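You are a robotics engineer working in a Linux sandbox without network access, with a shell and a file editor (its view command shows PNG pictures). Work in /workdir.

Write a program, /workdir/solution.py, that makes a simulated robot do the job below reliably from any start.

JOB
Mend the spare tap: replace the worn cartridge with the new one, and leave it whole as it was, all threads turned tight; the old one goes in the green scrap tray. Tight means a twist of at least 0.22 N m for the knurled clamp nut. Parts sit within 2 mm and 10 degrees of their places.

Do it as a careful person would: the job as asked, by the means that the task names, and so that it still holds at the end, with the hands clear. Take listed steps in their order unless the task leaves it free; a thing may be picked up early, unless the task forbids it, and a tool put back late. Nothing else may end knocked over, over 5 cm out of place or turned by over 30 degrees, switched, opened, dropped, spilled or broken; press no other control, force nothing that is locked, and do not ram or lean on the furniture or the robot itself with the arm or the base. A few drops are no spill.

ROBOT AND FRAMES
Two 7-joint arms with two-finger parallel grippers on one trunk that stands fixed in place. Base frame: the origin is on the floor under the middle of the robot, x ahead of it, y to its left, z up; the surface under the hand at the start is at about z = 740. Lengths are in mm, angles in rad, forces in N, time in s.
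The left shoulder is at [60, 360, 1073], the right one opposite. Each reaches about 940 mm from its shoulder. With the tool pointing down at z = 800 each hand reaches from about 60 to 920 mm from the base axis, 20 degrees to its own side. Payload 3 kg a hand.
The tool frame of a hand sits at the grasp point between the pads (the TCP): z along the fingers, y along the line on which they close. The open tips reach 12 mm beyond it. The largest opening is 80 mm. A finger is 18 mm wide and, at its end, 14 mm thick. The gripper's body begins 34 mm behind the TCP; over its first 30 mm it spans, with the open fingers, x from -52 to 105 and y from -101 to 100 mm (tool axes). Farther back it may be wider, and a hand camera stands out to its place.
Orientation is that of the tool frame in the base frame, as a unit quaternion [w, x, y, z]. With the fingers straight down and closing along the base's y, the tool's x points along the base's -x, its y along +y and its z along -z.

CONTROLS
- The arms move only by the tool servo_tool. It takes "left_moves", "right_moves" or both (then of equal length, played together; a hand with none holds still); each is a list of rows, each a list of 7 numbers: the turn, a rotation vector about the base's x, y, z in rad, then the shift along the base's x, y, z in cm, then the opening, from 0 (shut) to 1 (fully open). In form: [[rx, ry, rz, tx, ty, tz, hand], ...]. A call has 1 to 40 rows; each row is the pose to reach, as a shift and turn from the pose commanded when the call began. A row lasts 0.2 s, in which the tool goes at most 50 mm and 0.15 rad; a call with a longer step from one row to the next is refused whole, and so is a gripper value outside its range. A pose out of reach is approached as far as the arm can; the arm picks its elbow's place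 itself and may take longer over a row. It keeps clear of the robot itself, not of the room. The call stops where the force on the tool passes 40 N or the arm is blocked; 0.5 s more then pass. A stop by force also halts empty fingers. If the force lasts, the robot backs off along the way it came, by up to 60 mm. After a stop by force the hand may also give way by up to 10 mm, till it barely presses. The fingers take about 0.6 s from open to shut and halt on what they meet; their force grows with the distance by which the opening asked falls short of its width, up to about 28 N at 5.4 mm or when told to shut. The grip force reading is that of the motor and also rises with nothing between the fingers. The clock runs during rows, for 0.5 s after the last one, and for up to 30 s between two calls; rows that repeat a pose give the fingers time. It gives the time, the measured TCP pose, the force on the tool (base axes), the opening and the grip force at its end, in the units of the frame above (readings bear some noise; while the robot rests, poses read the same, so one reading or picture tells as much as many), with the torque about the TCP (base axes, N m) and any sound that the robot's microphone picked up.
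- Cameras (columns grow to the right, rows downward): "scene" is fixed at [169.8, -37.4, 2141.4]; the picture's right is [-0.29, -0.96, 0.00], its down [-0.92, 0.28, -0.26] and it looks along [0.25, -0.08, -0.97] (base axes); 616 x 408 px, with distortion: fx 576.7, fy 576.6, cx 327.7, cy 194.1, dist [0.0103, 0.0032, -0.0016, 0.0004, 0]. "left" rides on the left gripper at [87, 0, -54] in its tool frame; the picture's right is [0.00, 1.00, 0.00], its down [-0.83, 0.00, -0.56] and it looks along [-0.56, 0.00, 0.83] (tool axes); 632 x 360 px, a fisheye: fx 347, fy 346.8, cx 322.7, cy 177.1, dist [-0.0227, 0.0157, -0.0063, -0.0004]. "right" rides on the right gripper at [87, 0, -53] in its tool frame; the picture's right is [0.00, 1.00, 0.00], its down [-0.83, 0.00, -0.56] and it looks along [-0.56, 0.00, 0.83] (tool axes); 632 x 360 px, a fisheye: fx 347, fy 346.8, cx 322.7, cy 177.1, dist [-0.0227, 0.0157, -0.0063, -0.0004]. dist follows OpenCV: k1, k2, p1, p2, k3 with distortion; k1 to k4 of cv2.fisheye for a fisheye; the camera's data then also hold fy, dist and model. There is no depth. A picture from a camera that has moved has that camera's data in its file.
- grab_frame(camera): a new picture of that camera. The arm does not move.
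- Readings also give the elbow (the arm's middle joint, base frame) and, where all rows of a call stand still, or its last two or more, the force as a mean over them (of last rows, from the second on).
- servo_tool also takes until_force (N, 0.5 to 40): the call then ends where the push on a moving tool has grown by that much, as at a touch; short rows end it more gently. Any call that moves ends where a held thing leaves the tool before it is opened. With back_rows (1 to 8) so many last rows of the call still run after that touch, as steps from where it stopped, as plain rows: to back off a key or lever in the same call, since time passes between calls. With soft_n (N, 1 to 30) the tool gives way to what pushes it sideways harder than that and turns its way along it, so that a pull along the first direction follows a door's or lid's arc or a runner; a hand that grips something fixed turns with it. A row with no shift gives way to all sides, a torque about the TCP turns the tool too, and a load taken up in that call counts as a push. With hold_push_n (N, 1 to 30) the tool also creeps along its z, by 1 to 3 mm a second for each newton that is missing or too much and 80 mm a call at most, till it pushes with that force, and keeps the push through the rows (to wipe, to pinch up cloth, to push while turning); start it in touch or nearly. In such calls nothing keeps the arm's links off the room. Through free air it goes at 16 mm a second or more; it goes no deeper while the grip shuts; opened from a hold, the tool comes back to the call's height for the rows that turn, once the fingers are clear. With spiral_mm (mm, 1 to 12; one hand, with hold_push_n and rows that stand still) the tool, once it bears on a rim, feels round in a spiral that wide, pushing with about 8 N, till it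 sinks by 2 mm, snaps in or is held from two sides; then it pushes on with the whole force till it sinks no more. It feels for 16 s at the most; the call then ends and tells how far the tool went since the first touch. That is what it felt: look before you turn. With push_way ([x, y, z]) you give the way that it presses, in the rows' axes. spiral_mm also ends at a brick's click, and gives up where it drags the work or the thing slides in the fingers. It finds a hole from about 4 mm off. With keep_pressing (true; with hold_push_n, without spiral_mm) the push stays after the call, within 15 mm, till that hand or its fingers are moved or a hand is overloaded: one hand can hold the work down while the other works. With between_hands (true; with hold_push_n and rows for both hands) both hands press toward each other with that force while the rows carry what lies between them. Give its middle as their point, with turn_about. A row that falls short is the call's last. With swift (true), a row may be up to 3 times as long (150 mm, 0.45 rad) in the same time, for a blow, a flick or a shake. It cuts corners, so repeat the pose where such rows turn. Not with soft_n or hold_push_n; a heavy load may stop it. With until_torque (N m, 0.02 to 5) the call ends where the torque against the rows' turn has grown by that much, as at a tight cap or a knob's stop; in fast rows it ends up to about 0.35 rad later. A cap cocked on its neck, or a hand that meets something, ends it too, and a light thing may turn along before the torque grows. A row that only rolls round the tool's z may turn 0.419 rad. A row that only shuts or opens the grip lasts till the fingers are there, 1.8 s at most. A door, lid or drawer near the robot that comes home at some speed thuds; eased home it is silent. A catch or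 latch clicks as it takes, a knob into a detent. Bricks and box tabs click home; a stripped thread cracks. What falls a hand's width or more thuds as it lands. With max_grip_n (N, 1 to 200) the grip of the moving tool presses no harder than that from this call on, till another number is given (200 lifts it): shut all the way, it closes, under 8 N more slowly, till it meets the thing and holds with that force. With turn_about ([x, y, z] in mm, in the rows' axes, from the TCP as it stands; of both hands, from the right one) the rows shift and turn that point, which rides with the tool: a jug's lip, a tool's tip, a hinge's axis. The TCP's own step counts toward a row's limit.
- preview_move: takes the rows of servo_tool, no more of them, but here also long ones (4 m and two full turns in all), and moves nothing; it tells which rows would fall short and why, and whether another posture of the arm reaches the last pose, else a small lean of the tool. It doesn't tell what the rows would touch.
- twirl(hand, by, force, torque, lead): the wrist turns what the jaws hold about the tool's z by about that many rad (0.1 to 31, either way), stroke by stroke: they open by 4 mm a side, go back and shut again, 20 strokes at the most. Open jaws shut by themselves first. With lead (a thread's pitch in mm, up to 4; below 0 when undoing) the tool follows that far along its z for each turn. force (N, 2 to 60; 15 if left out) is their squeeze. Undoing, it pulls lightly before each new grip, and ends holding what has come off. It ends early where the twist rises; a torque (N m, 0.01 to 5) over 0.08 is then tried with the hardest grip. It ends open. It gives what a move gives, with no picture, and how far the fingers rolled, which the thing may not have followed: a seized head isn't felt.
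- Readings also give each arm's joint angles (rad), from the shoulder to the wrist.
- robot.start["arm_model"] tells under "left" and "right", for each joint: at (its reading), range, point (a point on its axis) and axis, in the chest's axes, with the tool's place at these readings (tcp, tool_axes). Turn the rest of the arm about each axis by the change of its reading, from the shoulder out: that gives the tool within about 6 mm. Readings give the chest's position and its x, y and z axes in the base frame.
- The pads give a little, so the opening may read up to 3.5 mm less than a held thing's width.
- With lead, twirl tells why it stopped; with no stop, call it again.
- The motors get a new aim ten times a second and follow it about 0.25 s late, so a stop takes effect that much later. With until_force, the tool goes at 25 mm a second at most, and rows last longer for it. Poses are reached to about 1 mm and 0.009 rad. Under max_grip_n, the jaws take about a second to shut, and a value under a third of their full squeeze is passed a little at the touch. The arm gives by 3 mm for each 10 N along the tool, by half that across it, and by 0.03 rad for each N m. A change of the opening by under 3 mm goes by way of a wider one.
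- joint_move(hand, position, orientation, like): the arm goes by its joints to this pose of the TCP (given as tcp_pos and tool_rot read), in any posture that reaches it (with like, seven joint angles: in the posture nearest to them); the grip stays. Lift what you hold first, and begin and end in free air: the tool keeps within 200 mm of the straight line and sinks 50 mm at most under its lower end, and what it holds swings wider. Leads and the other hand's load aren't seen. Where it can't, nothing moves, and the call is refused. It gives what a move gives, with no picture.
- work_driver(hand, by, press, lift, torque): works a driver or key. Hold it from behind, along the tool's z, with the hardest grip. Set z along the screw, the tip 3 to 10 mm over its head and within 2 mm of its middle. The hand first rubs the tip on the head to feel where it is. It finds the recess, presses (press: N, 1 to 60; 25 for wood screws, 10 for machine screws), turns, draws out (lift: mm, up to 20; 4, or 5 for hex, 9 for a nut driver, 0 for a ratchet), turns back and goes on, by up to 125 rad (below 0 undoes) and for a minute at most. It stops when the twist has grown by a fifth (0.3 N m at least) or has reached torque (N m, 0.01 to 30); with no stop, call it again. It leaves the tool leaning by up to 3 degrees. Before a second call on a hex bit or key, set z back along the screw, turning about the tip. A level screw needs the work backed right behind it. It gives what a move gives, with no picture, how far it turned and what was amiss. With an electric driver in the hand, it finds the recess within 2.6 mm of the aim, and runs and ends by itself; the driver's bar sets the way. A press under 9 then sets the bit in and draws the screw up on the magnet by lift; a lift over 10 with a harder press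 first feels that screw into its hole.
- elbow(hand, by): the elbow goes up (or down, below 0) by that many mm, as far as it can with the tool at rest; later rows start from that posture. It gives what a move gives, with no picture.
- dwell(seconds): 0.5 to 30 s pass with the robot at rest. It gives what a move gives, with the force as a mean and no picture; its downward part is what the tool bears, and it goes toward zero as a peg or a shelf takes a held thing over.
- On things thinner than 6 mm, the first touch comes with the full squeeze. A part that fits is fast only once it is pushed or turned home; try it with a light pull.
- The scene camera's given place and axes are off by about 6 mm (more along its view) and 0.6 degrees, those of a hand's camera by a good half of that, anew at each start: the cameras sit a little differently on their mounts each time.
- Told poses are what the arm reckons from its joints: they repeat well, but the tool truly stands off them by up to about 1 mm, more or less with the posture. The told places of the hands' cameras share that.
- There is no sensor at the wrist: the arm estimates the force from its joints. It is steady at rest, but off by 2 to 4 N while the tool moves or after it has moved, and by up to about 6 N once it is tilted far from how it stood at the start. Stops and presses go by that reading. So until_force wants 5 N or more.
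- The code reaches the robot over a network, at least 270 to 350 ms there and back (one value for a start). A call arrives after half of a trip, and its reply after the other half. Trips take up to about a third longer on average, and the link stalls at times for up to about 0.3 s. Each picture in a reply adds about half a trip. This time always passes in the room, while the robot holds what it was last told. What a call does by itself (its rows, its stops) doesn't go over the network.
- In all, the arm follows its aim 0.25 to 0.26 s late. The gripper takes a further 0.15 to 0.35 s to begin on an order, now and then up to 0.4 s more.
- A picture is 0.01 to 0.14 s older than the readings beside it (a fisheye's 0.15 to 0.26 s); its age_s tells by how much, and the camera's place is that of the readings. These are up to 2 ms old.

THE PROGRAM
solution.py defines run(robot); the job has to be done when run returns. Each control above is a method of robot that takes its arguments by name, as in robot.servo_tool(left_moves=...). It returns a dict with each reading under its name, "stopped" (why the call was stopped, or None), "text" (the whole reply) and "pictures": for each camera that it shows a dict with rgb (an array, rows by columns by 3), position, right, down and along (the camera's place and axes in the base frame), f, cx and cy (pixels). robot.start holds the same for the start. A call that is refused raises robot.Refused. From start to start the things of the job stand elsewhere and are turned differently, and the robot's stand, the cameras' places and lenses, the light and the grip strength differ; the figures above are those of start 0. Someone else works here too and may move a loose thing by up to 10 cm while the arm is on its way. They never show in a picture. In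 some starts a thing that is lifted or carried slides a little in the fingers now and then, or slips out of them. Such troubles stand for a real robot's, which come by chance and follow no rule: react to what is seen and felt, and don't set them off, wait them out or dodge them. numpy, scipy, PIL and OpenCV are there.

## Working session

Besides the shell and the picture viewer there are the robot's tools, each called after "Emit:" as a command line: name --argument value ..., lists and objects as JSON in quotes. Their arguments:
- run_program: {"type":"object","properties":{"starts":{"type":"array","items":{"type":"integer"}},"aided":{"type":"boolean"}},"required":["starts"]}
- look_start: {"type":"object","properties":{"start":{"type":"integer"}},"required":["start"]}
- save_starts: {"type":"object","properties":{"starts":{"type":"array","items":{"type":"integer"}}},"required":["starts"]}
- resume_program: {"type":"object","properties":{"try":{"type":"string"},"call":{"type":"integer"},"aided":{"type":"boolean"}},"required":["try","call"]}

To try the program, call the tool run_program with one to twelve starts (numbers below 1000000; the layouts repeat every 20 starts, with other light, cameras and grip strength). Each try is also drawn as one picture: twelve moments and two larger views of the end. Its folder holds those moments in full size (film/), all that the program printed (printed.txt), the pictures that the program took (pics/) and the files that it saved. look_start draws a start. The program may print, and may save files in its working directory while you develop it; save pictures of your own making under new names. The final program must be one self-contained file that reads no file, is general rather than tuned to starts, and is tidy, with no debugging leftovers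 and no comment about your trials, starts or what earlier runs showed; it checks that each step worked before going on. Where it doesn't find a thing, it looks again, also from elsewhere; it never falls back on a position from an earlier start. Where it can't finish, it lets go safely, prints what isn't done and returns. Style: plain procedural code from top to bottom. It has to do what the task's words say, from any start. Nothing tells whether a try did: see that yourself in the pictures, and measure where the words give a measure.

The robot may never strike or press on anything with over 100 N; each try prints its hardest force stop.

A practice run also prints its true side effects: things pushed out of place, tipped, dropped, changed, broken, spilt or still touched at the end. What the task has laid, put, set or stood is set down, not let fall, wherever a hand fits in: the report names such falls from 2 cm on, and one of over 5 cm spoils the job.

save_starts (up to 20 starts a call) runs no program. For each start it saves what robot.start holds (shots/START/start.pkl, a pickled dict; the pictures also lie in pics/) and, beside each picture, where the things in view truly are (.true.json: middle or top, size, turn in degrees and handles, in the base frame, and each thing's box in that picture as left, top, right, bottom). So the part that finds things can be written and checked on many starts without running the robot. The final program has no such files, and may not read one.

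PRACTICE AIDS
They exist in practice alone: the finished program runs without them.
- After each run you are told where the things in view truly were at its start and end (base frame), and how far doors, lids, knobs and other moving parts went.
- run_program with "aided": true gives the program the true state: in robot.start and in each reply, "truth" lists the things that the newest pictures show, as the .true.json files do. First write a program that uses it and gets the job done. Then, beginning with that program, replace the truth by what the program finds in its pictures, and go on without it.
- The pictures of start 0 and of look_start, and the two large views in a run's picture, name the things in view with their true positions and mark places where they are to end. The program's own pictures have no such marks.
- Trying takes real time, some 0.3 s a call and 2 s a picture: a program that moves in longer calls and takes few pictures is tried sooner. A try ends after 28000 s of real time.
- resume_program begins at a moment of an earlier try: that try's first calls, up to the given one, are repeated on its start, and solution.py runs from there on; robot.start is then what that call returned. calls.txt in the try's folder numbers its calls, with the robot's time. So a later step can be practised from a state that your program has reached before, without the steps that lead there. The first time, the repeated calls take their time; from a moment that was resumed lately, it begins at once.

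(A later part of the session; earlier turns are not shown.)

```bash
cd /workdir; cat src/60_plan.py
```

```text
# ---------------------------------------------------------------- planning

ROOM = 10.0
SPARE_OPENING = 14.0
STEEPEST = 70.0
RANK = 1000.0
GRIPPER = skin_of([block((-24, -104, -64), (24, 104, -32)), block((-54, -23, -84), (-24, 23, -35)),
                   block((24, -28, -88), (108, 28, -35)), block((-40, -108, -108), (40, 108, -64), spacing=15),
                   turned([(0, -270, 0), (70, -270, 0), (58, -108, 0), (0, -108, 0)], spacing=20)])

TAP_TOP = [turned([(0, 100, 0), (85, 100, 0), (85, 190, 0), (0, 190, 0)])]

# Where a part may be gripped: on which of its shapes, how far along it, how wide it is there, and how far
# the TCP stays back and aside. The first grip is the one by which it is taken off and put on.
CARTRIDGE_GRIPS = [(1, 68, 10, 0, 0), (1, 62, 10, 6, 0), (0, 47, 24.2, 0, 0), (0, 47, 24.2, 6, 0), (0, 20, 34.2, 6, 0)]
GRIPS = {"old": CARTRIDGE_GRIPS, "new": CARTRIDGE_GRIPS,
         "ring": [(0, 6, 34.2, 8, 0), (0, 4.5, 34.2, 2, 0), (0, 5.5, 34.2, 9, 6), (0, 5.5, 34.2, 9, -6)],
         "nut": [(0, 20, 49.2, 7, 0), (0, 13, 49.2, 0, 0), (0, 13, 49.2, 6, 0), (0, 6, 49.2, 4, 0)],
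         "dome": [(0, 24, 57.4, 5.5, 0), (0, 20, 57.4, 0, 0), (0, 14, 57.4, 5, 0), (0, 7, 57.4, 0, 0)],
         "lever": [(0, 9.4, 25.6, 4, 0), (0, 9.4, 25.6, 9, 0), (1, 38, 13.6, 4, 0), (1, 38, 13.6, 8, 0),
                   (1, 54, 15.6, 7, 0)]}

# How far from upright a part may be set down, to settle on its base by itself.
SLACK = {"old": 20, "new": 20, "ring": 60, "nut": 30, "dome": 25, "lever": 45}


def hand_points(hand, width):
    return np.r_[apply(hand, GRIPPER), skin_of(finger_shapes(hand, width))]


def load_points(hand):
    return apply(hand @ state["grasp"], SKINS[state["held"]]) if state["held"] else np.zeros((0, 3))


def gaps(points, obstacles):
    """How near the points come to strange things on the bench, to the leaflet or a wall, and to each obstacle."""
    height = points[:, 2] - TABLE
    low = points[height < 60]
    clutter = np.hypot(np.maximum(on_map("to_clutter", low), 0), np.maximum(low[:, 2] - TABLE - 45, 0))
    tall = 0.3 * (on_map("to_tall", points[::3] - np.outer(height[::3], (0.25, 0, 0))) + 8)
    found = [clutter.min(initial=ROOM), tall.min()]
    points = points[height < 260]
    points = points[np.argsort(points[:, 2])]
    for shape in obstacles:
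        middle = apply(shape["at"], (shape["low"] + shape["high"]) / 2)
        reach = np.abs(shape["at"][:3, :3]) @ (shape["high"] - shape["low"]) / 2 + ROOM
        near = points[:np.searchsorted(points[:, 2], middle[2] + reach[2])]
        near = near[(np.abs(near[:, 0] - middle[0]) < reach[0]) & (np.abs(near[:, 1] - middle[1]) < reach[1])]
        found.append(distance([shape], near).min() if len(near) else ROOM)
    return np.array(found)


def crowding(hands, width, obstacles):
    """0 where the hand has room at all these poses, more the nearer it comes to things, infinite where it hits."""
    own, least = hand_points(np.eye(4), width), np.inf
    for some in filter(None, (hands[:1], hands[1:])):
        points = np.concatenate([apply(hand, own) for hand in some])
        least = np.minimum(least, gaps(points, obstacles))
        if least.min() < 0 or points[:, 2].min() < TABLE:
            return np.inf
    short = np.maximum(ROOM - least, 0)
    return np.sum(short + short ** 3 / 40)


def mishap(hand, words):
    """A setback that is held against hand poses like this one from now on."""
    state["mishaps"].append(hand)
    return Setback(words)


def cheapest(options, more_cost, patience=250):
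    """The option that costs least, once more_cost is added to its own; None if none can be done."""
    def own_cost(option):
        blame = sum(0.5 ** (apart_in_plan(option["hand"], hand) / 25) for hand in state["mishaps"])
        return option["cost"] + (60 * blame ** 3 + 40 * blame if blame < 2.5 else np.inf)

    best, least, too_far = None, np.inf, []
    for tried, option in enumerate(sorted(options, key=own_cost)):
        if own_cost(option) >= least or best and tried > patience:
            break
        total = own_cost(option) + more_cost(option)
        if total < least and len(too_far) < 30 and all(apart(option["hand"], hand) > 25 for hand in too_far):
            if in_reach(option["hand"]):
                best, least = option, total
            else:
                too_far.append(option["hand"])
    return best


def posture_cost(hand):
    yaw = hand_yaw(hand)
    return abs(yaw - 35) / 15 + hand_lean(hand) / 8 if -76 < yaw < 200 and hand_lean(hand) < STEEPEST else np.inf


def way_down(hand):
    return [raised(hand, height) for height in (0, 25, 50, 90, 130)]


def way_in(hand, back):
    """The poses on the way to a hand pose, the last first: down to a place so far behind it, then along the fingers."""
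    return [backed(hand, length) for length in np.arange(0, back - 10, 15)] + way_down(backed(hand, back))


def obstacles_now():
    """All known things and, while a part is missing, the space on top of the tap, where it may be."""
    missing = "body" in state["at"] and not all(is_known(name) for name in SEAT)
    return scene(state["held"]) + (placed(TAP_TOP, state["at"]["body"]) if missing else [])


def moving_points(hand):
    return np.r_[hand_points(hand, max(state["width"], 80 * state["opening"])), load_points(hand)]


def level_for(hands, height):
    """How high the hand has to be, at these attitudes, to pass that far over the bench."""
    return TABLE + height + max(hand[2, 3] - moving_points(hand)[:, 2].min() for hand in hands)


def plan_route(start, target, height):
    """A way over the top of things: up, across at the lowest level above this height that is clear, and down."""
    if apart_in_plan(start, target) < 8:
        return [start, target]
    obstacles, turning_place = obstacles_now(), state["turning_place"]
    base, least = max(start[2, 3], target[2, 3], level_for([start, target], height)), np.inf
    for level, detour in lattice(base + np.array([0, 20, 45, 75, 110, 150]), [0, 1]):
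        cost = (level - base) / 15 + 3 * detour
        if cost < least:
            stops = [(start[:2, 3], start), *[(turning_place, start), (turning_place, target)] * int(detour),
                     (target[:2, 3], target)]
            across = [pose((*place, level), hand[:3, :3]) for place, hand in stops]
            short = ROOM - np.min([gaps(moving_points(hand), obstacles) for hand in poses_along(across, 20)], axis=0)
            cost += np.sum(np.maximum(short, 0) ** 2)
            if cost < least:
                least, route = cost, [start, *across, target]
    return route


def travel(target, *onward):
    """Go to a hand pose, clear of all things, in a posture that also serves for the poses onward from there."""
    route = plan_route(state["hand"], target, 220 if state["bumped"] or "body" not in state["at"] else 90)
    expected = strain(state["joints"], [*route, *onward])
    if len(route) > 2 and expected > 0.1:
        top = raised(route[0], max(0.0, level_for(route[:1], 220) - route[0][2, 3]))
        high_route = plan_route(top, target, 200)
        swivel, remaining = plan_swivel(postures(state["joints"], [route[0], top])[-1], [*high_route, *onward])
        if remaining < expected - 0.1 and not move(top, 30.0):
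            route = high_route
            for joints in swivel[::-2][::-1]:
                swivel_to(joints)
    for before, hand in zip(route, route[1:]):
        if apart(before, hand) > 0.5:
            state["bumped"] = bool(move(hand, 30.0 if state["held"] else 45.0))
            if state["bumped"] or apart(state["hand"], hand) > 12:
                move(before, 20.0)
                raise mishap(target, "the arm did not get through")


def seat_hands(name, grasp):
    """The hand poses that would hold a part so gripped at its seat."""
    yaws = {"lever": [0], "old": [0, 180], "new": [0, 180]}.get(name, range(0, 360, 15))
    hands = [state["at"]["body"] @ pose(SEAT[name][:3, 3], about("z", yaw)) @ inverse(grasp) for yaw in yaws]
    return [hand for hand in hands if hand_lean(hand) < 12 and -60 < hand_yaw(hand) < 150]


def rests(name, grasp, width):
    """Ways to set a part so gripped down at the origin: the hand, and the pose that the part settles in.
    Standing it up ranks before laying it on its side, and that before leaving it upside down."""
    hand = hand_pose((0, 0, 0))
    axis = (hand @ grasp)[:3, 2]
    options = []
    level = unit(axis * [1, 1, 0] + [1e-4, 0, 0])
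    for rank, goal, slack in ((1, UP, SLACK[name]), (1 if name == "old" else 2, level, 10), (3, -UP, 10)):
        angle = np.degrees(np.arccos(np.clip(axis @ goal, -1, 1)))
        for short in np.arange(0, min(slack, angle) + 1, 5):
            if angle - short < 56:
                tipped = pose(turn=rotation(unit(np.cross(axis, goal)) * np.radians(angle - short))) @ hand
                touch = -apply(tipped @ grasp, SKINS[name])[:, 2].min()
                fall = max(0.0, 0.5 - hand_points(tipped, width + 8)[:, 2].min() - touch)
                settled = pose(turn=swing(axis, goal)) @ hand @ grasp
                settled = raised(settled, -apply(settled, SKINS[name])[:, 2].min())
                if fall < 10:
                    options.append(dict(cost=rank * RANK + short + 3 * fall + hand_lean(tipped) / 8, rank=rank,
                                        hand=raised(tipped, touch + fall), fall=fall, settled=settled))
    return sorted(options, key=lambda option: option["cost"])


def can_close(name, T, hand, width):
    """Whether the fingers shut to this width on a part at T without meeting the bench or more of the part."""
    points = hand_points(hand, width)
    return points[:, 2].min() > TABLE and distance(placed(SHAPES[name], T), points[len(GRIPPER):]).min() > -1.5


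def grasps(name, T, worst_rank):
    """Ways to grip a part that lies at T. Those by which it can be put on rank first, then the
    others by how well it can be set down from them."""
    options = []
    for number, (index, height, width, back, aside) in enumerate(GRIPS[name] if worst_rank else GRIPS[name][:1]):
        shape = SHAPES[name][index]
        frame = T @ shape["at"]
        axis, spot = frame[:3, 2], apply(frame, (0, 0, height))
        square = "field" not in shape
        first = frame[:3, 1] if square or abs(axis[2]) > 0.95 else unit(np.cross(axis, UP))
        for angle in np.radians(np.arange(0, 360, 90 if square else 15)):
            across = rotation(axis * angle) @ first
            down = unit(across * across[2] - UP)
            pitched = [rotation(across * np.radians(pitch)) @ down
                       for pitch in (0, 20, -20, 32, -32, 44, -44, 54, -54, 66, -66)]
            for way in [-axis] + (pitched if worst_rank else []):
                hand = pose(spot, np.array([np.cross(across, way), across, way]).T) @ pose((aside, 0, -back))
                if abs(across[2]) < 0.65 and posture_cost(hand) < np.inf:
                    grasp = inverse(hand) @ T
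                    fitting = number == 0 and way @ axis < -0.999 and bool(seat_hands(name, grasp))
                    twist = abs(wrap(yaw_of(DOWN @ grasp[:3, :3]))) if name == "lever" else 0
                    if fitting and twist < 20:
                        options.append(dict(cost=posture_cost(hand) + twist, rank=0, hand=hand, width=width))
                    elif worst_rank and can_close(name, T, hand, width):
                        options += [dict(rest, cost=rest["cost"] + posture_cost(hand), hand=hand, width=width)
                                    for rest in rests(name, grasp, width)[:1] if rest["rank"] <= worst_rank]
    return options


def passes(name, poses, obstacles):
    """Whether a part gets from the first of these poses through the others without running into things."""
    skin = apply(poses[0], SKINS[name])
    sides = SKINS[name][skin[:, 2] > skin[:, 2].min() + 3]
    first = gaps(apply(poses[0], sides), obstacles)[1:]
    later = gaps(np.concatenate([apply(T, sides) for T in poses[1:]]), obstacles)[1:]
    return np.all(later > np.minimum(first, 0) - 1.5)


def plan_grasp(name, T, worst_rank, ignoring=None):
    """How to grip a part that lies at T, and from how far back to come to it."""
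    others = scene(name, "body", ignoring) + placed(tap_shapes(), state["at"]["body"])
    obstacles = others + placed(SHAPES[name], T)

    def more_cost(option):
        hand = option["hand"]
        hands = way_in(hand, option["back"])
        if near_tap(T[:3, 3], 25):
            return crowding(hands + way_down(hand), option["opening"], obstacles)
        cost = crowding(hands, option["opening"], obstacles)
        return cost if cost < np.inf and passes(name, [step @ inverse(hand) @ T for step in hands], others) else np.inf

    return cheapest([dict(option, cost=option["cost"] + cost, opening=option["width"] + spare, back=back)
                     for option in grasps(name, T, worst_rank) for spare, back, cost in
                     ((SPARE_OPENING, 45, 0), (SPARE_OPENING, 90, 15), (7, 45, 30), (7, 90, 45))], more_cost)


def plan_nudge(name):
    """How to bring a part into the open with the shut fingers: by a push from the side or, if it is
    flat or rolls, by pressing on its top."""
    T, others = pose_of(name), scene(name)
    skin, middle = apply(T, SKINS[name]), middle_of(name, T)
    low, high = skin[:, 2].min(), skin[:, 2].max()
    rolls = name != "lever" and abs(T[2, 2]) < 0.3
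    options, outcomes = [], {}
    for heading, length in itertools.product(range(0, 360, 15), (25, 50, 80, 120)):
        way = about("z", heading)[:, 0]
        goal = middle + length * way
        if (not passes(name, [shifted(T, step * way) for step in range(0, length + 1, 8)], others)
                or on_map("to_edge", goal) < min(on_map("to_edge", middle), 50)):
            continue
        fall = low - floor_at(goal)
        room = min(distance(others, [goal + 70 * UP])[0], on_map("to_tall", goal) - 30)
        end_cost = length / 8 + fall + max(0.0, 90 - room)
        behind = 21 - ((skin - middle) @ way)[np.abs((skin - middle) @ np.cross(UP, way)) < 17].min()
        starts = [(middle - behind * way, 0.75 * low + 0.25 * high, 0)]
        if rolls and abs(way @ T[:3, 2]) < 0.3:
            starts += [(apply(T, (0, 0, min(15, SHAPES[name][0]["high"][2] / 2))), high, 20)]
        elif name == "ring":
            starts += [(middle, high, 20), (middle + 13 * way, high, 30)]
        pitches = (0, 22, -22, -40, -55, -68)
        for (spot, height, cost), yaw, pitch in itertools.product(starts, range(-75, 196, 15), pitches):
            hand = backed(hand_pose((*spot[:2], height + 9 * abs(np.sin(np.radians(pitch)))), yaw, pitch), 12)
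            options.append(dict(cost=cost + end_cost + posture_cost(hand) + abs(wrap(yaw - heading, 90)) / 3,
                                hand=hand, shift=(length + 8) * way, on_top=height == high,
                                end=shifted(T, length * way - fall * UP), key=(heading, length)))

    def more_cost(option):
        hand, shift = option["hand"], option["shift"]
        swept = [shifted(hand, share * shift) for share in (0.25, 0.5, 0.75)]
        cost = crowding(way_in(hand, 70) + swept + way_in(shifted(hand, shift), 70), 0, others)
        if cost < np.inf:
            cost += crowding(way_in(raised(hand, 1), 70), 0, placed(SHAPES[name], T)) / 10
        if cost < np.inf and option["key"] not in outcomes:
            outcomes[option["key"]] = plan_grasp(name, option["end"], 3)
        return cost + (0 if outcomes.get(option["key"]) else RANK - np.linalg.norm(shift))

    return cheapest(options, more_cost, 10000)


def free_spots(name):
    """Places on the bench to lay a part aside, with their costs: near the tap, but
    not beyond its spout, and far from edges and other things."""
    span = np.arange(-300, 301, 20)
    spots = state["at"]["body"][:3, 3] + lattice(span, span, [0])
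    size = np.hypot(*SKINS[name][:, :2].T).max() if name != "lever" else 45
    taken = skin_of(scene(name))[::3, :2]
    to_things = np.array([np.linalg.norm(taken - spot[:2], axis=1).min() for spot in spots])
    free = np.min([to_things, on_map("to_clutter", spots) - 30, on_map("to_tall", spots) - 60], axis=0) - size
    to_edge = on_map("to_edge", spots)
    from_tap = apply(inverse(state["at"]["body"]), spots)
    stretch = np.linalg.norm((spots - arm_axes(state["joints"])[0][0])[:, :2], axis=1)
    costs = (np.linalg.norm(from_tap, axis=1) / 12 + 8 * (from_tap[:, 1] < -60) + np.maximum(stretch - 700, 0) / 4
             + np.maximum(130 - to_edge, 0) / 3 + np.maximum(30 - free, 0)
             + (not state["fitting"]) * np.maximum(100 - free, 0) / 3)
    return [(costs[i], spots[i]) for i in np.flatnonzero((free > 10) & (to_edge > size + 25) & (stretch < 790))]


def tray_spots():
    offsets = lattice([-10, 0, 10], [-10, 0, 10], [4])
    return [(np.linalg.norm(offset), apply(state["at"]["tray"], offset)) for offset in offsets]


def plan_rest(name, spots):
    """Where and how to set the held part down, so that it is easier to grip the next time."""
    obstacles, width = scene(name), state["width"]
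    middle = SKINS[name].mean(0)
    for rest in rests(name, state["grasp"], width):
        centred = pose(-apply(rest["settled"], middle) * [1, 1, 0])
        options = [dict(cost=cost + posture_cost(turned_there @ rest["hand"]), fall=rest["fall"],
                        hand=turned_there @ rest["hand"], settled=turned_there @ rest["settled"])
                   for cost, spot in spots for yaw in range(-70, 200, 20)
                   for turned_there in [pose(spot, about("z", yaw)) @ centred]]
        failed = []

        def more_cost(option):
            T = option["settled"]
            cost = crowding(way_down(option["hand"]), width + 8, obstacles)
            if cost == np.inf or not passes(name, [raised(T, 200), T], obstacles):
                return np.inf
            if name == "old" or len(failed) < 60 and all(apart(T, other) > 30 for other in failed):
                if name == "old" or plan_grasp(name, T, rest["rank"] - 1):
                    return cost
                failed.append(T)
            return cost + RANK

        best = cheapest(options, more_cost, 2500)
        if best:
            return best
    return None
```

```bash
cd /workdir; cat src/10_shapes.py src/20_models.py src/30_vision.py src/40_search.py
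```

```text
# ---------------------------------------------------------------- shapes

CELL = 0.25


def lattice(*axes):
    return np.stack(np.meshgrid(*axes, indexing="ij"), axis=-1).reshape(-1, len(axes)).astype(float)


def circle(radius, height, spacing=9.0):
    angle = np.linspace(0, 2 * np.pi, max(12, int(2 * np.pi * radius / spacing)), endpoint=False)
    return np.c_[radius * np.cos(angle), radius * np.sin(angle), angle * 0 + height]


def turned(profile, at=np.eye(4), drawn=True, spacing=9.0):
    """A solid of revolution. Its profile lists radius, height and how the circle there shows:
    1 as a line, 0 only against the background, -1 never."""
    corners = np.array(profile, float)
    radius, low, high = corners[:, 0].max(), corners[:, 1].min(), corners[:, 1].max()
    field = np.zeros((int((high - low + 4) / CELL), int((radius + 2) / CELL)), np.uint8)
    cv2.fillPoly(field, [np.round((corners[:, :2] - [0, low - 2]) / CELL).astype(np.int32)], 1)
    field = (ndimage.distance_transform_edt(1 - field) - ndimage.distance_transform_edt(field)) * CELL
    skin = [circle(*(start + share * (end - start)), spacing)
            for start, end in zip(corners[:, :2], np.roll(corners[:, :2], -1, axis=0)) if start[0] or end[0]
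            for share in np.arange(0, 1, spacing / (np.linalg.norm(end - start) + 1e-6))]
    return dict(at=at, drawn=drawn, profile=corners, field=field, skin=np.concatenate(skin),
                low=np.array([-radius, -radius, low]), high=np.array([radius, radius, high]))


def block(low, high, at=np.eye(4), drawn=True, spacing=9.0):
    low, high = np.array(low, float), np.array(high, float)
    grid = lattice(*(np.linspace(a, b, int((b - a) / spacing) + 2) for a, b in zip(low, high)))
    return dict(at=at, drawn=drawn, low=low, high=high, skin=grid[((grid == low) | (grid == high)).any(1)])


def rod(start, end, radius, drawn=True):
    way = np.subtract(end, start, dtype=float)
    length = np.linalg.norm(way)
    return turned([(0, 0, 0), (radius, 0, -1), (radius, length, -1), (0, length, 0)],
                  pose(start, swing(UP, way / length)), drawn)


def placed(shapes, T, drawn=True):
    return [dict(shape, at=T @ shape["at"], drawn=drawn and shape["drawn"]) for shape in shapes]


def skin_of(shapes):
    return np.concatenate([apply(shape["at"], shape["skin"]) for shape in shapes])


def local_distance(shape, points):
    if "field" not in shape:
        out = np.maximum(shape["low"] - points, points - shape["high"])
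        return np.linalg.norm(np.maximum(out, 0), axis=-1) + np.minimum(out.max(-1), 0)
    field = shape["field"]
    column = np.hypot(points[..., 0], points[..., 1]) / CELL
    row = (points[..., 2] - shape["low"][2] + 2) / CELL
    near_column = np.minimum(column, field.shape[1] - 1)
    near_row = np.clip(row, 0, field.shape[0] - 1)
    inner = field[np.round(near_row).astype(int), np.round(near_column).astype(int)]
    beyond = np.hypot(column - near_column, row - near_row) * CELL
    return np.where(beyond > 0, np.hypot(inner, beyond), inner)


def distance(shapes, points):
    """Distance from each point to the nearest of the shapes, below 0 inside one."""
    return np.min([local_distance(shape, apply(inverse(shape["at"]), points)) for shape in shapes], axis=0)


def hidden(shapes, points, eye):
    """Which of the points are covered by one of the shapes, seen from the eye."""
    covered = np.zeros(len(points), bool)
    for shape in shapes:
        back = inverse(shape["at"])
        start = apply(back, points)
        way = apply(back, eye) - start + 1e-9
        first, second = (shape["low"] + 0.3 - start) / way, (shape["high"] - 0.3 - start) / way
        enter = np.maximum(np.minimum(first, second).max(1), 0)
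        leave = np.minimum(np.maximum(first, second).min(1), 1)
        hit = np.flatnonzero((enter < leave) & ~covered)
        if "field" in shape and len(hit):
            steps = enter[hit, None] + (leave - enter)[hit, None] * np.linspace(0, 1, 40)
            inside = local_distance(shape, start[hit, None] + steps[..., None] * way[hit, None])
            hit = hit[inside.min(1) < -0.55]
        covered[hit] = True
    return covered


def line_points(start, end, spacing):
    count = max(1, int(round(np.linalg.norm(end - start) / spacing)))
    share = (np.arange(count)[:, None] + 0.5) / count
    return start + share * (end - start), np.tile(unit(end - start), (count, 1))


def turned_lines(shape, eye, spacing):
    profile = shape["profile"]
    sides = np.roll(profile[:, :2], -1, axis=0) - profile[:, :2]
    normals = unit(sides[:, ::-1] * [1, -1])
    eye_radius, eye_angle = np.hypot(eye[0], eye[1]), np.arctan2(eye[1], eye[0])
    lines = []
    for i, (radius, height, shows) in enumerate(profile):
        if radius > 0 and shows >= 0:
            count = max(8, int(2 * np.pi * radius / spacing))
            angle = (np.arange(count) + 0.5) * 2 * np.pi / count
            out = eye_radius * np.cos(angle - eye_angle) - radius
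            before, after = (n[0] * out + n[1] * (eye[2] - height) > 0 for n in (normals[i - 1], normals[i]))
            angle = angle[(before | after) if shows else (before != after)]
            lines.append((np.c_[radius * np.cos(angle), radius * np.sin(angle), angle * 0 + height],
                          np.c_[-np.sin(angle), np.cos(angle), angle * 0]))
        if radius > 0 and normals[i, 0] > 0.05 and np.linalg.norm(sides[i]) > spacing / 2:
            cosine = (radius - normals[i, 1] * (eye[2] - height) / normals[i, 0]) / (eye_radius + 1e-9)
            for side in (-1, 1) if abs(cosine) < 1 else ():
                angle = eye_angle + side * np.arccos(cosine)
                ends = [np.array([r * np.cos(angle), r * np.sin(angle), z])
                        for r, z in (profile[i, :2], profile[i, :2] + sides[i])]
                lines.append(line_points(*ends, spacing))
    return lines


def block_lines(shape, eye, spacing):
    bounds = np.array([shape["low"], shape["high"]])
    facing = np.array([eye < bounds[0], eye > bounds[1]])
    lines = []
    for along in range(3):
        a, b = (along + 1) % 3, (along + 2) % 3
        for i, j in ((0, 0), (0, 1), (1, 0), (1, 1)):
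            if facing[i, a] or facing[j, b]:
                ends = bounds.copy()
                ends[:, a], ends[:, b] = bounds[i, a], bounds[j, b]
                length = bounds[1, along] - bounds[0, along]
                lines.append(line_points(*ends, max(spacing, length / 25)))
    return lines


def outline(shapes, eye, others, spacing):
    """Points on the lines that the shapes show to the eye, and the lines' directions there."""
    points, ways = [], []
    for shape in shapes:
        if shape["drawn"]:
            lines_of = turned_lines if "field" in shape else block_lines
            for spots, way in lines_of(shape, apply(inverse(shape["at"]), eye), spacing):
                points.append(apply(shape["at"], spots))
                ways.append(way @ shape["at"][:3, :3].T)
    points, ways = np.concatenate(points), np.concatenate(ways)
    seen = ~hidden(shapes + others, points, eye)
    return points[seen], ways[seen]


# ---------------------------------------------------------------- the things of the job

TABLE = 740.0
SPOUT = [(0, -20, 64), (0, -50, 64), (0, -63, 70), (0, -80, 110), (0, -91, 121), (0, -114, 125), (0, -127, 118),
         (0, -134, 101), (0, -134, 82)]
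CARTRIDGE = [turned([(0, 0, 0), (17.1, 0.2, 1), (17, 14, 1), (17.2, 33.5, 1), (11.9, 34, 1), (12.1, 47.2, 1),
                     (0, 48, 0)]),
             block((-5, -5, 48), (5, 5, 77.6))]
TRAY_SIDE = [block((51, -50, 1), (52.5, 50, 26), drawn=False), rod((53.2, -45, 27.7), (53.2, 45, 27.7), 0.1)]
SHAPES = {
    "body": [turned([(0, 33, 0), (31.4, 33, -1), (31.4, 35, 1), (23.9, 38.8, 1), (23.8, 92, -1), (28.3, 98, 0),
                     (28.9, 106.5, 1), (20.6, 110, -1), (20.3, 120, -1), (18.5, 119.3, 1), (18.1, 89, 0), (0, 89, 0)]),
             block((-64.7, -99.6, 6.3), (64.7, 69.6, 33.3)), block((-67, -102, 0.3), (67, 72, 6.3))]
    + [rod(start, end, 8.9) for start, end in zip(SPOUT, SPOUT[1:])],
    "old": CARTRIDGE,
    "new": CARTRIDGE,
    "ring": [turned([(12.7, 0.3, 1), (17.1, 0.2, 1), (17.2, 8.6, 1), (12.7, 8.9, 1)])],
    "nut": [turned([(21.5, 0, 1), (24.7, 0.1, 1), (24.6, 25.3, 1), (12.5, 25.7, 1), (12.7, 22.2, 1), (21.5, 22, 0)])],
    "dome": [turned([(26, -0.1, 1), (28.8, -0.3, 1), (28.7, 30, 1), (23.2, 37.2, 0), (14.1, 43, 0), (8.7, 42.6, 1),
                     (9.2, 41, -1), (14, 41, -1), (26, 29, -1)])],
    "lever": [turned([(0, 0, 0), (12.8, -0.3, 1), (12.9, 18.6, 1), (8.2, 24, 0), (6.6, 24.1, 1), (0, 24.1, 0)]),
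              turned([(0, 10, 0), (4.5, 10, -1), (4.5, 26, -1), (6.6, 27.6, 0), (6.3, 31, 1), (8.6, 66, 0), (6, 76, 1),
                      (3.5, 76, -1), (3.3, 80, 0), (0, 80, 0)], pose((0, 0, 8.4), about("y", -90)))],
    "tray": [block((-54, -54, 0), (54, 54, 4), drawn=False)]
    + [shape for angle in (0, 90, 180, 270) for shape in placed(TRAY_SIDE, pose(turn=about("z", angle)))],
}
SKINS = {name: skin_of(shapes) for name, shapes in SHAPES.items()}

# Where each part sits in the tap. A cartridge's groove runs along its y, like the rib that it sits on.
SEAT = {name: pose((0, 0, height), about("y", lean)) for name, height, lean in (
    ("old", 89, 0), ("new", 89, 0), ("ring", 123, 0), ("nut", 110, 0), ("dome", 107, 0), ("lever", 150.6, -3))}

# Spots of known colour on each thing, and the colours' bounds: the logarithms of brightness, of
# red over green and of blue over green, each taken against the wood of the bench.
BARREL = [circle(17.2, 19), circle(17.2, 28), circle(12.1, 41)]
SPOTS = {name: (colour, np.concatenate(circles)) for name, colour, circles in (
    ("body", "brass", [circle(23.9, 52), circle(23.9, 75), circle(28.7, 102)]),
    ("old", "brown", BARREL),
    ("new", "blue", BARREL),
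    ("ring", "red", [circle(15, 8.8), circle(15, 0.2), circle(17.2, 4.5)]),
    ("nut", "grey", [circle(16, 25.6), circle(21, 25.5), circle(24.7, 8), circle(24.7, 17), circle(16, 21.9)]),
    ("dome", "brass", [circle(28.8, 8), circle(28.7, 22), circle(26, 33.6), circle(18, 40.6), circle(26, 8)]),
    ("lever", "grey", [apply(SHAPES["lever"][1]["at"], circle(*place)) for place in ((7, 40), (7.7, 52), (8.5, 64))]),
    ("tray", "green", [circle(20, 4), circle(48, 4)]))}
COLOURS = {"wood": ((-1.2, -0.17, -0.06), (0.8, 0.07, 0.09)), "brass": ((-2.0, 0.05, -1.5), (0.5, 0.5, -0.15)),
           "brown": ((-2.2, -0.1, -0.2), (-0.9, 0.3, 0.2)), "blue": ((-2.5, -1.5, 0.5), (0.3, -0.12, 2.0)),
           "red": ((-2.8, 0.5, -0.05), (0.0, 2.0, 0.45)), "grey": ((-0.8, -0.25, 0.25), (0.8, -0.11, 0.42)),
           "green": ((-2.0, -1.5, -0.15), (0.4, -0.38, 0.35))}

FINGER = [block((-9, 0, -10), (9, 14, 12), spacing=6), block((-11, 6, -34), (11, 26, -2))]


def finger_shapes(hand, width):
    return [shape for angle in (0, 180) for shape in
            placed(FINGER, hand @ pose(turn=about("z", angle)) @ pose((0, width / 2, 0)))]


# ---------------------------------------------------------------- pictures

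EDGE = 0.05
STANDING = (30, 30, 1e-3, 1e-5, 1e-5, 0.3)
ANYHOW = (10, 10, 10, 0.2, 0.2, 0.2)


def make_shot(picture, hand, width):
    """A picture with what the fits need of it: its camera, its colours and its edges."""
    image = cv2.GaussianBlur(np.log(picture["rgb"].astype(np.float32) + 20), (0, 0), 0.8)
    axes = np.array([picture["right"], picture["down"], picture["along"]], float).T
    dx, dy = (cv2.Scharr(image, cv2.CV_32F, *order, scale=1 / 32) for order in ((1, 0), (0, 1)))
    red, green, blue = np.log(np.maximum(np.exp(image) - 16, 4)).transpose(2, 0, 1)
    return dict(camera=pose(picture["position"], Rotation.from_matrix(axes).as_matrix()),
                focal=np.array([picture["f"], picture["fy"]]), centre=np.array([picture["cx"], picture["cy"]]),
                dist=np.array(picture["dist"], float), fingers=finger_shapes(hand, width),
                tints=np.dstack([green, red - green, blue - green]),
                edges=np.dstack([(dx * dx - dy * dy).sum(2), (2 * dx * dy).sum(2)]))


def camera_of(shot):
    return shot["camera"] @ state["mount"]


def project(shot, points):
    """Pixels of points in a fisheye picture."""
    local = apply(inverse(camera_of(shot)), points)
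    radius = np.hypot(local[..., 0], local[..., 1]) + 1e-9
    angle = np.minimum(np.arctan2(radius, local[..., 2]), 1.3)
    bent = angle * np.polyval([*shot["dist"][::-1], 1], angle * angle)
    return local[..., :2] * (bent / radius)[..., None] * shot["focal"] + shot["centre"]


def in_picture(shot, pixels, margin=3):
    size = np.array(shot["tints"].shape[1::-1])
    return np.all((pixels > margin) & (pixels < size - 1 - margin), axis=-1)


def sample(image, pixels):
    rows, columns = pixels[..., 1].ravel(), pixels[..., 0].ravel()
    layers = [ndimage.map_coordinates(layer, [rows, columns], order=1, mode="nearest")
              for layer in np.atleast_3d(image).transpose(2, 0, 1)]
    return np.stack(layers, axis=-1).reshape(pixels.shape[:-1] + image.shape[2:])


def seen_lines(shapes, shot, others, spacing_px=4.0):
    """The shapes' visible line points, their pixels and the lines' normals in the picture."""
    eye = camera_of(shot)[:3, 3]
    spacing = spacing_px * np.linalg.norm(shapes[0]["at"][:3, 3] - eye) / shot["focal"][0]
    points, ways = outline(shapes, eye, others + shot["fingers"], spacing)
    pixels = project(shot, points)
    normals = unit(project(shot, points + 0.1 * ways) - pixels)[:, ::-1] * [1, -1]
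    keep = in_picture(shot, pixels)
    return points[keep], pixels[keep], normals[keep]


def edge_profiles(shot, pixels, normals, offsets):
    """How strongly the picture changes across each line, at these offsets from it."""
    along = normals[:, ::-1] * [1, -1]
    spots = pixels[:, None] + offsets[None, :, None] * normals[:, None]
    edges = sum(sample(shot["edges"], spots + side * along[:, None]) for side in (-1.5, 0, 1.5)) / 3
    doubled = np.c_[normals[:, 0] ** 2 - normals[:, 1] ** 2, 2 * normals[:, 0] * normals[:, 1]]
    across = np.einsum("ijk,ik->ij", edges, doubled)
    return np.sqrt(np.maximum(2 * across - np.linalg.norm(edges, axis=2), 0))


def nearest_edges(shot, pixels, normals, reach):
    """For each line point, the offset of the likeliest edge near it and how clear that edge is."""
    offsets = np.arange(-2.5 * reach - 1, 2.5 * reach + 1.1, 0.5)
    strength = ndimage.gaussian_filter1d(edge_profiles(shot, pixels, normals, offsets), 1.0, axis=1)
    before, middle, after = strength[:, :-2], strength[:, 1:-1], strength[:, 2:]
    clear = np.where((middle >= before) & (middle > after), middle ** 2 / (middle ** 2 + EDGE ** 2), 0)
    best = np.argmax(clear * np.exp(-0.5 * (offsets[1:-1] / reach) ** 2), axis=1)
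    pick = np.arange(len(pixels)), best
    bend = np.minimum(before[pick] - 2 * middle[pick] + after[pick], -1e-9)
    return offsets[1:-1][best] + np.clip(0.25 * (before[pick] - after[pick]) / bend, -0.5, 0.5), clear[pick]


def support(shapes, shots, others):
    """The share of the shapes' lines that the pictures bear out, and the number of points tried."""
    total, count = 0.0, 0
    for shot in shots:
        points, pixels, normals = seen_lines(shapes, shot, others)
        if len(points):
            offset, clear = nearest_edges(shot, pixels, normals, 1.0)
            total += np.sum(np.sqrt(clear) * np.exp(-0.5 * (offset / 0.9) ** 2))
            count += len(points)
    return total / (count + 5), count


def likeness(tints, colour):
    low, high = np.array(COLOURS[colour]) + state["wood"]
    beyond = np.maximum(np.maximum(low - tints, tints - high), 0) / (0.15, 0.04, 0.04)
    return np.exp(-0.5 * (beyond ** 2).sum(-1))


def colour_match(name, T, shots, others):
    """The share of a thing's visible spots that have its colour; a half if none can be seen."""
    colour, spots = SPOTS[name]
    spots = apply(T, spots)
    if name == "nut":  # it mirrors the wood, but for where it faces up
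        spots = spots[distance(placed(SHAPES[name], T), spots + 2 * UP) > 1.3]
    matches = [[0.5, 0.5]]
    for shot in shots:
        pixels = project(shot, spots)
        covers = placed(SHAPES[name], T) + others + shot["fingers"]
        seen = in_picture(shot, pixels) & ~hidden(covers, spots, camera_of(shot)[:3, 3])
        matches.append(likeness(sample(shot["tints"], pixels[seen]), colour))
    return np.concatenate(matches).mean()


def fit(shapes, T, shots, others, freedom, reaches=(6, 4, 2.5, 1.5, 1), axes=np.eye(3), mount_freedom=(1e-5,) * 6):
    """Move the shapes from the pose T until their lines lie on the edges in the pictures.

    freedom is how far they may be off: shifts along and turns about the axes. With
    mount_freedom, the camera's seat on the hand is corrected as well.
    """
    stiffness = 1 / np.r_[freedom, mount_freedom] ** 2
    moved = np.zeros(12)
    for reach in reaches:
        slopes, gaps, weights = [], [], []
        for shot in shots:
            points, pixels, normals = seen_lines(placed(shapes, T), shot, others)
            if len(points):
                offset, clear = nearest_edges(shot, pixels, normals, reach)
                slope = np.stack([((project(shot, points + 0.01 * axis) - pixels) * normals).sum(1) * 100
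                                  for axis in np.eye(3)], axis=1)
                camera = camera_of(shot)
                slopes.append(np.c_[slope @ axes, np.cross(points - T[:3, 3], slope) @ axes, -slope @ camera[:3, :3],
                                    -np.cross(points - camera[:3, 3], slope) @ camera[:3, :3]])
                gaps.append(offset)
                weights.append(clear)
        if not slopes:
            break
        slopes, gaps, weights = (np.concatenate(a) for a in (slopes, gaps, weights))
        step = np.zeros(12)
        for scale in (1.0, 0.8, 0.6, 0.5, 0.5):
            weight = weights / (1 + ((gaps - slopes @ step) / (scale * reach)) ** 2) ** 2 / reach ** 2
            step = np.linalg.solve(slopes.T @ (slopes * weight[:, None]) + np.diag(stiffness),
                                   slopes.T @ (gaps * weight) - stiffness * moved)
        moved += step
        T = pose(T[:3, 3] + axes @ step[:3], rotation(axes @ step[3:6]) @ T[:3, :3])
        state["mount"] = state["mount"] @ pose(step[6:9], rotation(step[9:]))
    return T


# ---------------------------------------------------------------- finding things in pictures

MAP_CELL = 4.0
MAP_CORNER = np.array([150.0, -850.0])
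MAP_SIZE = (250, 320)
CHARTS = ("to_clutter", "to_edge", "to_tall")


def tap_shapes():
    """The body with all that sits on it, in the body's own frame."""
    return SHAPES["body"] + [shape for name in state["stack"] for shape in placed(SHAPES[name], SEAT[name])]


def shapes_of(name):
    return tap_shapes() if name == "body" else SHAPES[name]


def pose_of(name):
    if name == state["held"]:
        return state["hand"] @ state["grasp"]
    if name in state["stack"]:
        return state["at"]["body"] @ SEAT[name]
    return state["at"][name]


def middle_of(name, T):
    return apply(T, SPOTS[name][1].mean(0))


def is_known(name):
    return name in state["at"] or name in state["stack"] or name == state["held"]


def scene(*without):
    """The shapes of all things whose places are known, but for those named."""
    names = [name for name in [*state["at"], state["held"]] if name and name not in without]
    return [shape for name in names for shape in placed(shapes_of(name), pose_of(name))]


def floor_at(point):
    """Height of what a thing would stand on there: the tap's board, the tray or the bench."""
    for name, index in (("body", 1), ("tray", 0)):
        if name in state["at"]:
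            plate = SHAPES[name][index]
            local = apply(inverse(state["at"][name]), point)[:2]
            if np.all((local > plate["low"][:2]) & (local < plate["high"][:2])):
                return TABLE + plate["high"][2]
    return TABLE


def quality(name, T, shots):
    """How well the pictures show the thing at this pose, from 0 to 1."""
    others = scene(name)
    share, count = support(placed(shapes_of(name), T), shots, others)
    return share * (0.55 + 0.45 * colour_match(name, T, shots, others)) * min(1.0, count / 30)


def cover_mask(shot, shapes):
    mask = np.zeros(shot["tints"].shape[:2], np.uint8)
    for shape in shapes:
        cv2.fillConvexPoly(mask, cv2.convexHull(np.round(project(shot, skin_of([shape]))).astype(np.int32)), 1)
    return cv2.dilate(mask, np.ones((5, 5), np.uint8)) > 0


def bench_mask(shot):
    """The pixels that look at the bench where it was charted as bare."""
    flat = (np.indices(shot["tints"].shape[:2])[::-1].transpose(1, 2, 0) - shot["centre"]) / shot["focal"]
    angle, camera = np.linalg.norm(flat, axis=2, keepdims=True), camera_of(shot)
    rays = np.dstack([unit(flat) * np.sin(angle), np.cos(angle)]) @ camera[:3, :3].T
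    points = camera[:3, 3] + rays * (TABLE - camera[2, 3]) / np.minimum(rays[..., 2:], -1e-3)
    return np.min([on_map(key, points) for key in CHARTS], axis=0) > 4


def colour_seeds(name, shots, heights, count):
    """Places that have the thing's colour in the pictures, the likeliest first."""
    colour, spots = SPOTS[name]
    size = 0.5 * np.linalg.norm(spots - spots.mean(0), axis=1).mean()
    axes = np.arange(280, 950, 6.0), np.arange(-700, 300, 6.0), TABLE + np.array(heights, float)
    places = lattice(*axes)
    known = [shape for shape in scene(name) if "field" in shape]
    votes, views = np.zeros(len(places)), np.zeros(len(places))
    for shot in shots:
        match = likeness(shot["tints"], colour)
        match = np.where(bench_mask(shot) & ~cover_mask(shot, known), match, np.minimum(match, 0.2))
        blur = size * shot["focal"][0] / (camera_of(shot)[2, 3] - TABLE)
        blobs = cv2.GaussianBlur(match, (0, 0), blur) - 0.8 * cv2.GaussianBlur(match, (0, 0), 3 * blur)
        pixels = project(shot, places)
        seen = in_picture(shot, pixels)
        seen[seen] = sample(cover_mask(shot, shot["fingers"]).astype(np.float32), pixels[seen]) < 0.5
        votes[seen] += np.sqrt(np.maximum(sample(blobs, pixels[seen]), 0))
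        views += seen
    votes /= views + 0.5
    seeds = []
    while len(seeds) < count and votes.max() > 0.08:
        seeds.append(places[np.argmax(votes)])
        votes[np.linalg.norm(places - seeds[-1], axis=1) < 20 + 2 * size] = 0
    return seeds


def attitudes(name, kind):
    """Orientations to try: "standing", "resting" in any way that is stable, or "leaning" anyhow."""
    yaws = np.arange(0, 360, 15)
    if name == "lever":
        rolls = {"standing": [0], "resting": [0, 90, -90, 130, -130, 180], "leaning": [0, 90, -90, 180]}[kind]
        slopes = [-50, -20, 20, 50] if kind == "leaning" else [0]
        return [about("xyz", (roll, slope, yaw)) for roll in rolls for slope in slopes for yaw in yaws]
    upright = [about("z", yaw) for yaw in {"body": yaws, "tray": yaws[:6], "old": yaws[:6:2],
                                           "new": yaws[:6:2]}.get(name, [0])]
    tilts = {"standing": [], "resting": [90, 180], "leaning": [15, 30, 48, 68, 90, 112, 135, 158, 180]}[kind]
    return upright + [about("yz", (tilt, yaw)) for tilt in tilts
                      for yaw in np.linspace(0, 360, 1 + int(23 * np.sin(np.radians(tilt))), endpoint=False)]


def edge_maps(shot):
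    """For eight directions, how near each pixel is to an edge that runs that way."""
    if "maps" not in shot:
        doubled = np.arange(8) * np.pi / 4
        across = shot["edges"] @ np.array([np.cos(doubled), np.sin(doubled)], np.float32)
        power = np.maximum(3 * across - 2 * np.linalg.norm(shot["edges"], axis=2, keepdims=True), 0)
        maps = ndimage.gaussian_filter(np.sqrt(power / (power + EDGE ** 2)), (1, 1, 0))
        maps = ndimage.maximum_filter(maps, (3, 3, 1))
        shot["maps"] = maps - 0.5 * maps.mean(2, keepdims=True)
    return shot["maps"]


def rough_match(shapes, T, shifts, shots, others):
    """How well the lines meet edges when the shapes are moved from T by each of the shifts."""
    total, count = np.zeros(len(shifts)), 8
    for shot in shots:
        points, pixels, normals = seen_lines(placed(shapes, T), shot, others, 7.0)
        if len(points):
            maps = edge_maps(shot)
            way = np.round(np.arctan2(normals[:, 1], normals[:, 0]) / np.pi * 8).astype(int) % 8
            slide = project(shot, points.mean(0) + shifts) - project(shot, points.mean(0))
            spots = np.clip(np.round(pixels + slide[:, None]).astype(int), 0, np.array(maps.shape[1::-1]) - 1)
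            total += maps[spots[..., 1], spots[..., 0], way].sum(1)
            count += len(points)
    return total / count


def search(name, shots, seeds, kind):
    """The best pose of a thing near any of the seeds, and its quality."""
    shapes, others = shapes_of(name), scene(name)
    skin, middle = skin_of(shapes), SPOTS[name][1].mean(0)
    span = np.arange(-18, 19, 3.0 if kind == "leaning" else 2.0)
    shifts = lattice(span, span, span if kind == "leaning" else [0])
    guesses = []
    for seed in seeds:
        for turn in attitudes(name, kind):
            T = pose(seed - turn @ middle, turn)
            if kind != "leaning":
                T[2, 3] = (TABLE if name in ("body", "tray") else floor_at(seed)) - (skin @ turn[2]).min()
            scores = rough_match(shapes, T, shifts, shots, others if kind == "leaning" else [])
            guesses.append((scores.max(), shifted(T, shifts[scores.argmax()])))
    guesses.sort(key=lambda guess: -guess[0] * (1 + colour_match(name, guess[1], shots[:1], [])))
    best = (0.0, None)
    for _, T in guesses[:3 if kind == "standing" else 10]:
        T = fit(shapes, T, shots, others, STANDING if kind == "standing" else ANYHOW, (4, 3, 2, 1.5, 1))
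        depth = max(TABLE - apply(T, skin)[:, 2].min(), -distance(others, apply(T, skin)).min() if others else 0)
        strange, tall = (on_map(key, middle_of(name, T)) < 0 for key in ("to_clutter", "to_tall"))
        score = quality(name, T, shots) - 0.03 * max(0.0, depth - 3) - 0.1 * strange - 0.3 * tall
        if score > best[0]:
            best = (score, T)
    return best


def learn_wood(shots):
    """The bench's colour under this light: the commonest strong tint in reach of the hand."""
    places = lattice(np.arange(400, 760, 6.0), np.arange(-400, 100, 6.0), [TABLE])
    tints = np.concatenate([sample(shot["tints"], pixels[in_picture(shot, pixels)])
                            for shot in shots for pixels in [project(shot, places)]])
    state["wood"] = np.median(tints[tints[:, 2] < np.percentile(tints[:, 2], 70)], axis=0)


def map_bench(shots):
    """Chart where the bench is bare, and where something tall (the leaflet, a wall) bounds it."""
    cells = lattice(*(np.arange(n) for n in MAP_SIZE)) * MAP_CELL + MAP_CORNER
    places = np.c_[cells, np.full(len(cells), TABLE)]
    wood, views, shaded = (np.zeros(len(places)) for _ in range(3))
    for shot in shots:
        pixels = project(shot, places)
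        inside = in_picture(shot, pixels) & (sample(cover_mask(shot, shot["fingers"]) * 1.0, pixels) < 0.5)
        covered = sample(cover_mask(shot, scene()) * 1.0, pixels) > 0.5
        wood += (inside & ~covered) * likeness(sample(shot["tints"], pixels), "wood")
        views += inside & ~covered
        shaded += inside & covered
    under_spout = np.linalg.norm(cells - apply(state["at"]["body"], (0, -140, 0))[:2], axis=1) < 90
    bare = np.where(views > 0, wood > 0.55 * views, shaded > 0) | (distance(scene(), places) < 10) | under_spout
    bare = ndimage.binary_opening(ndimage.median_filter(bare.reshape(MAP_SIZE), 3), iterations=3)
    tap_row, tap_column = np.round((state["at"]["body"][:2, 3] - MAP_CORNER) / MAP_CELL).astype(int)
    patches = ndimage.label(bare)[0]
    bare = patches == patches[tap_row, tap_column]
    bench = ndimage.binary_fill_holes(ndimage.binary_closing(np.pad(bare, 12), iterations=10))[12:-12, 12:-12]
    tall = ~bench
    tall[:tap_row - 15] = tall[tap_row - 15]
    for key, blocked in zip(CHARTS, (bench & ~bare, ~bench & ~tall, tall)):
        outside, inside = ndimage.distance_transform_edt(~blocked), ndimage.distance_transform_edt(blocked)
        state[key] = np.where(blocked, 0.5 - inside, outside - 0.5) * MAP_CELL


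def on_map(key, points):
    return sample(state[key], ((points[..., :2] - MAP_CORNER) / MAP_CELL)[..., ::-1])
```

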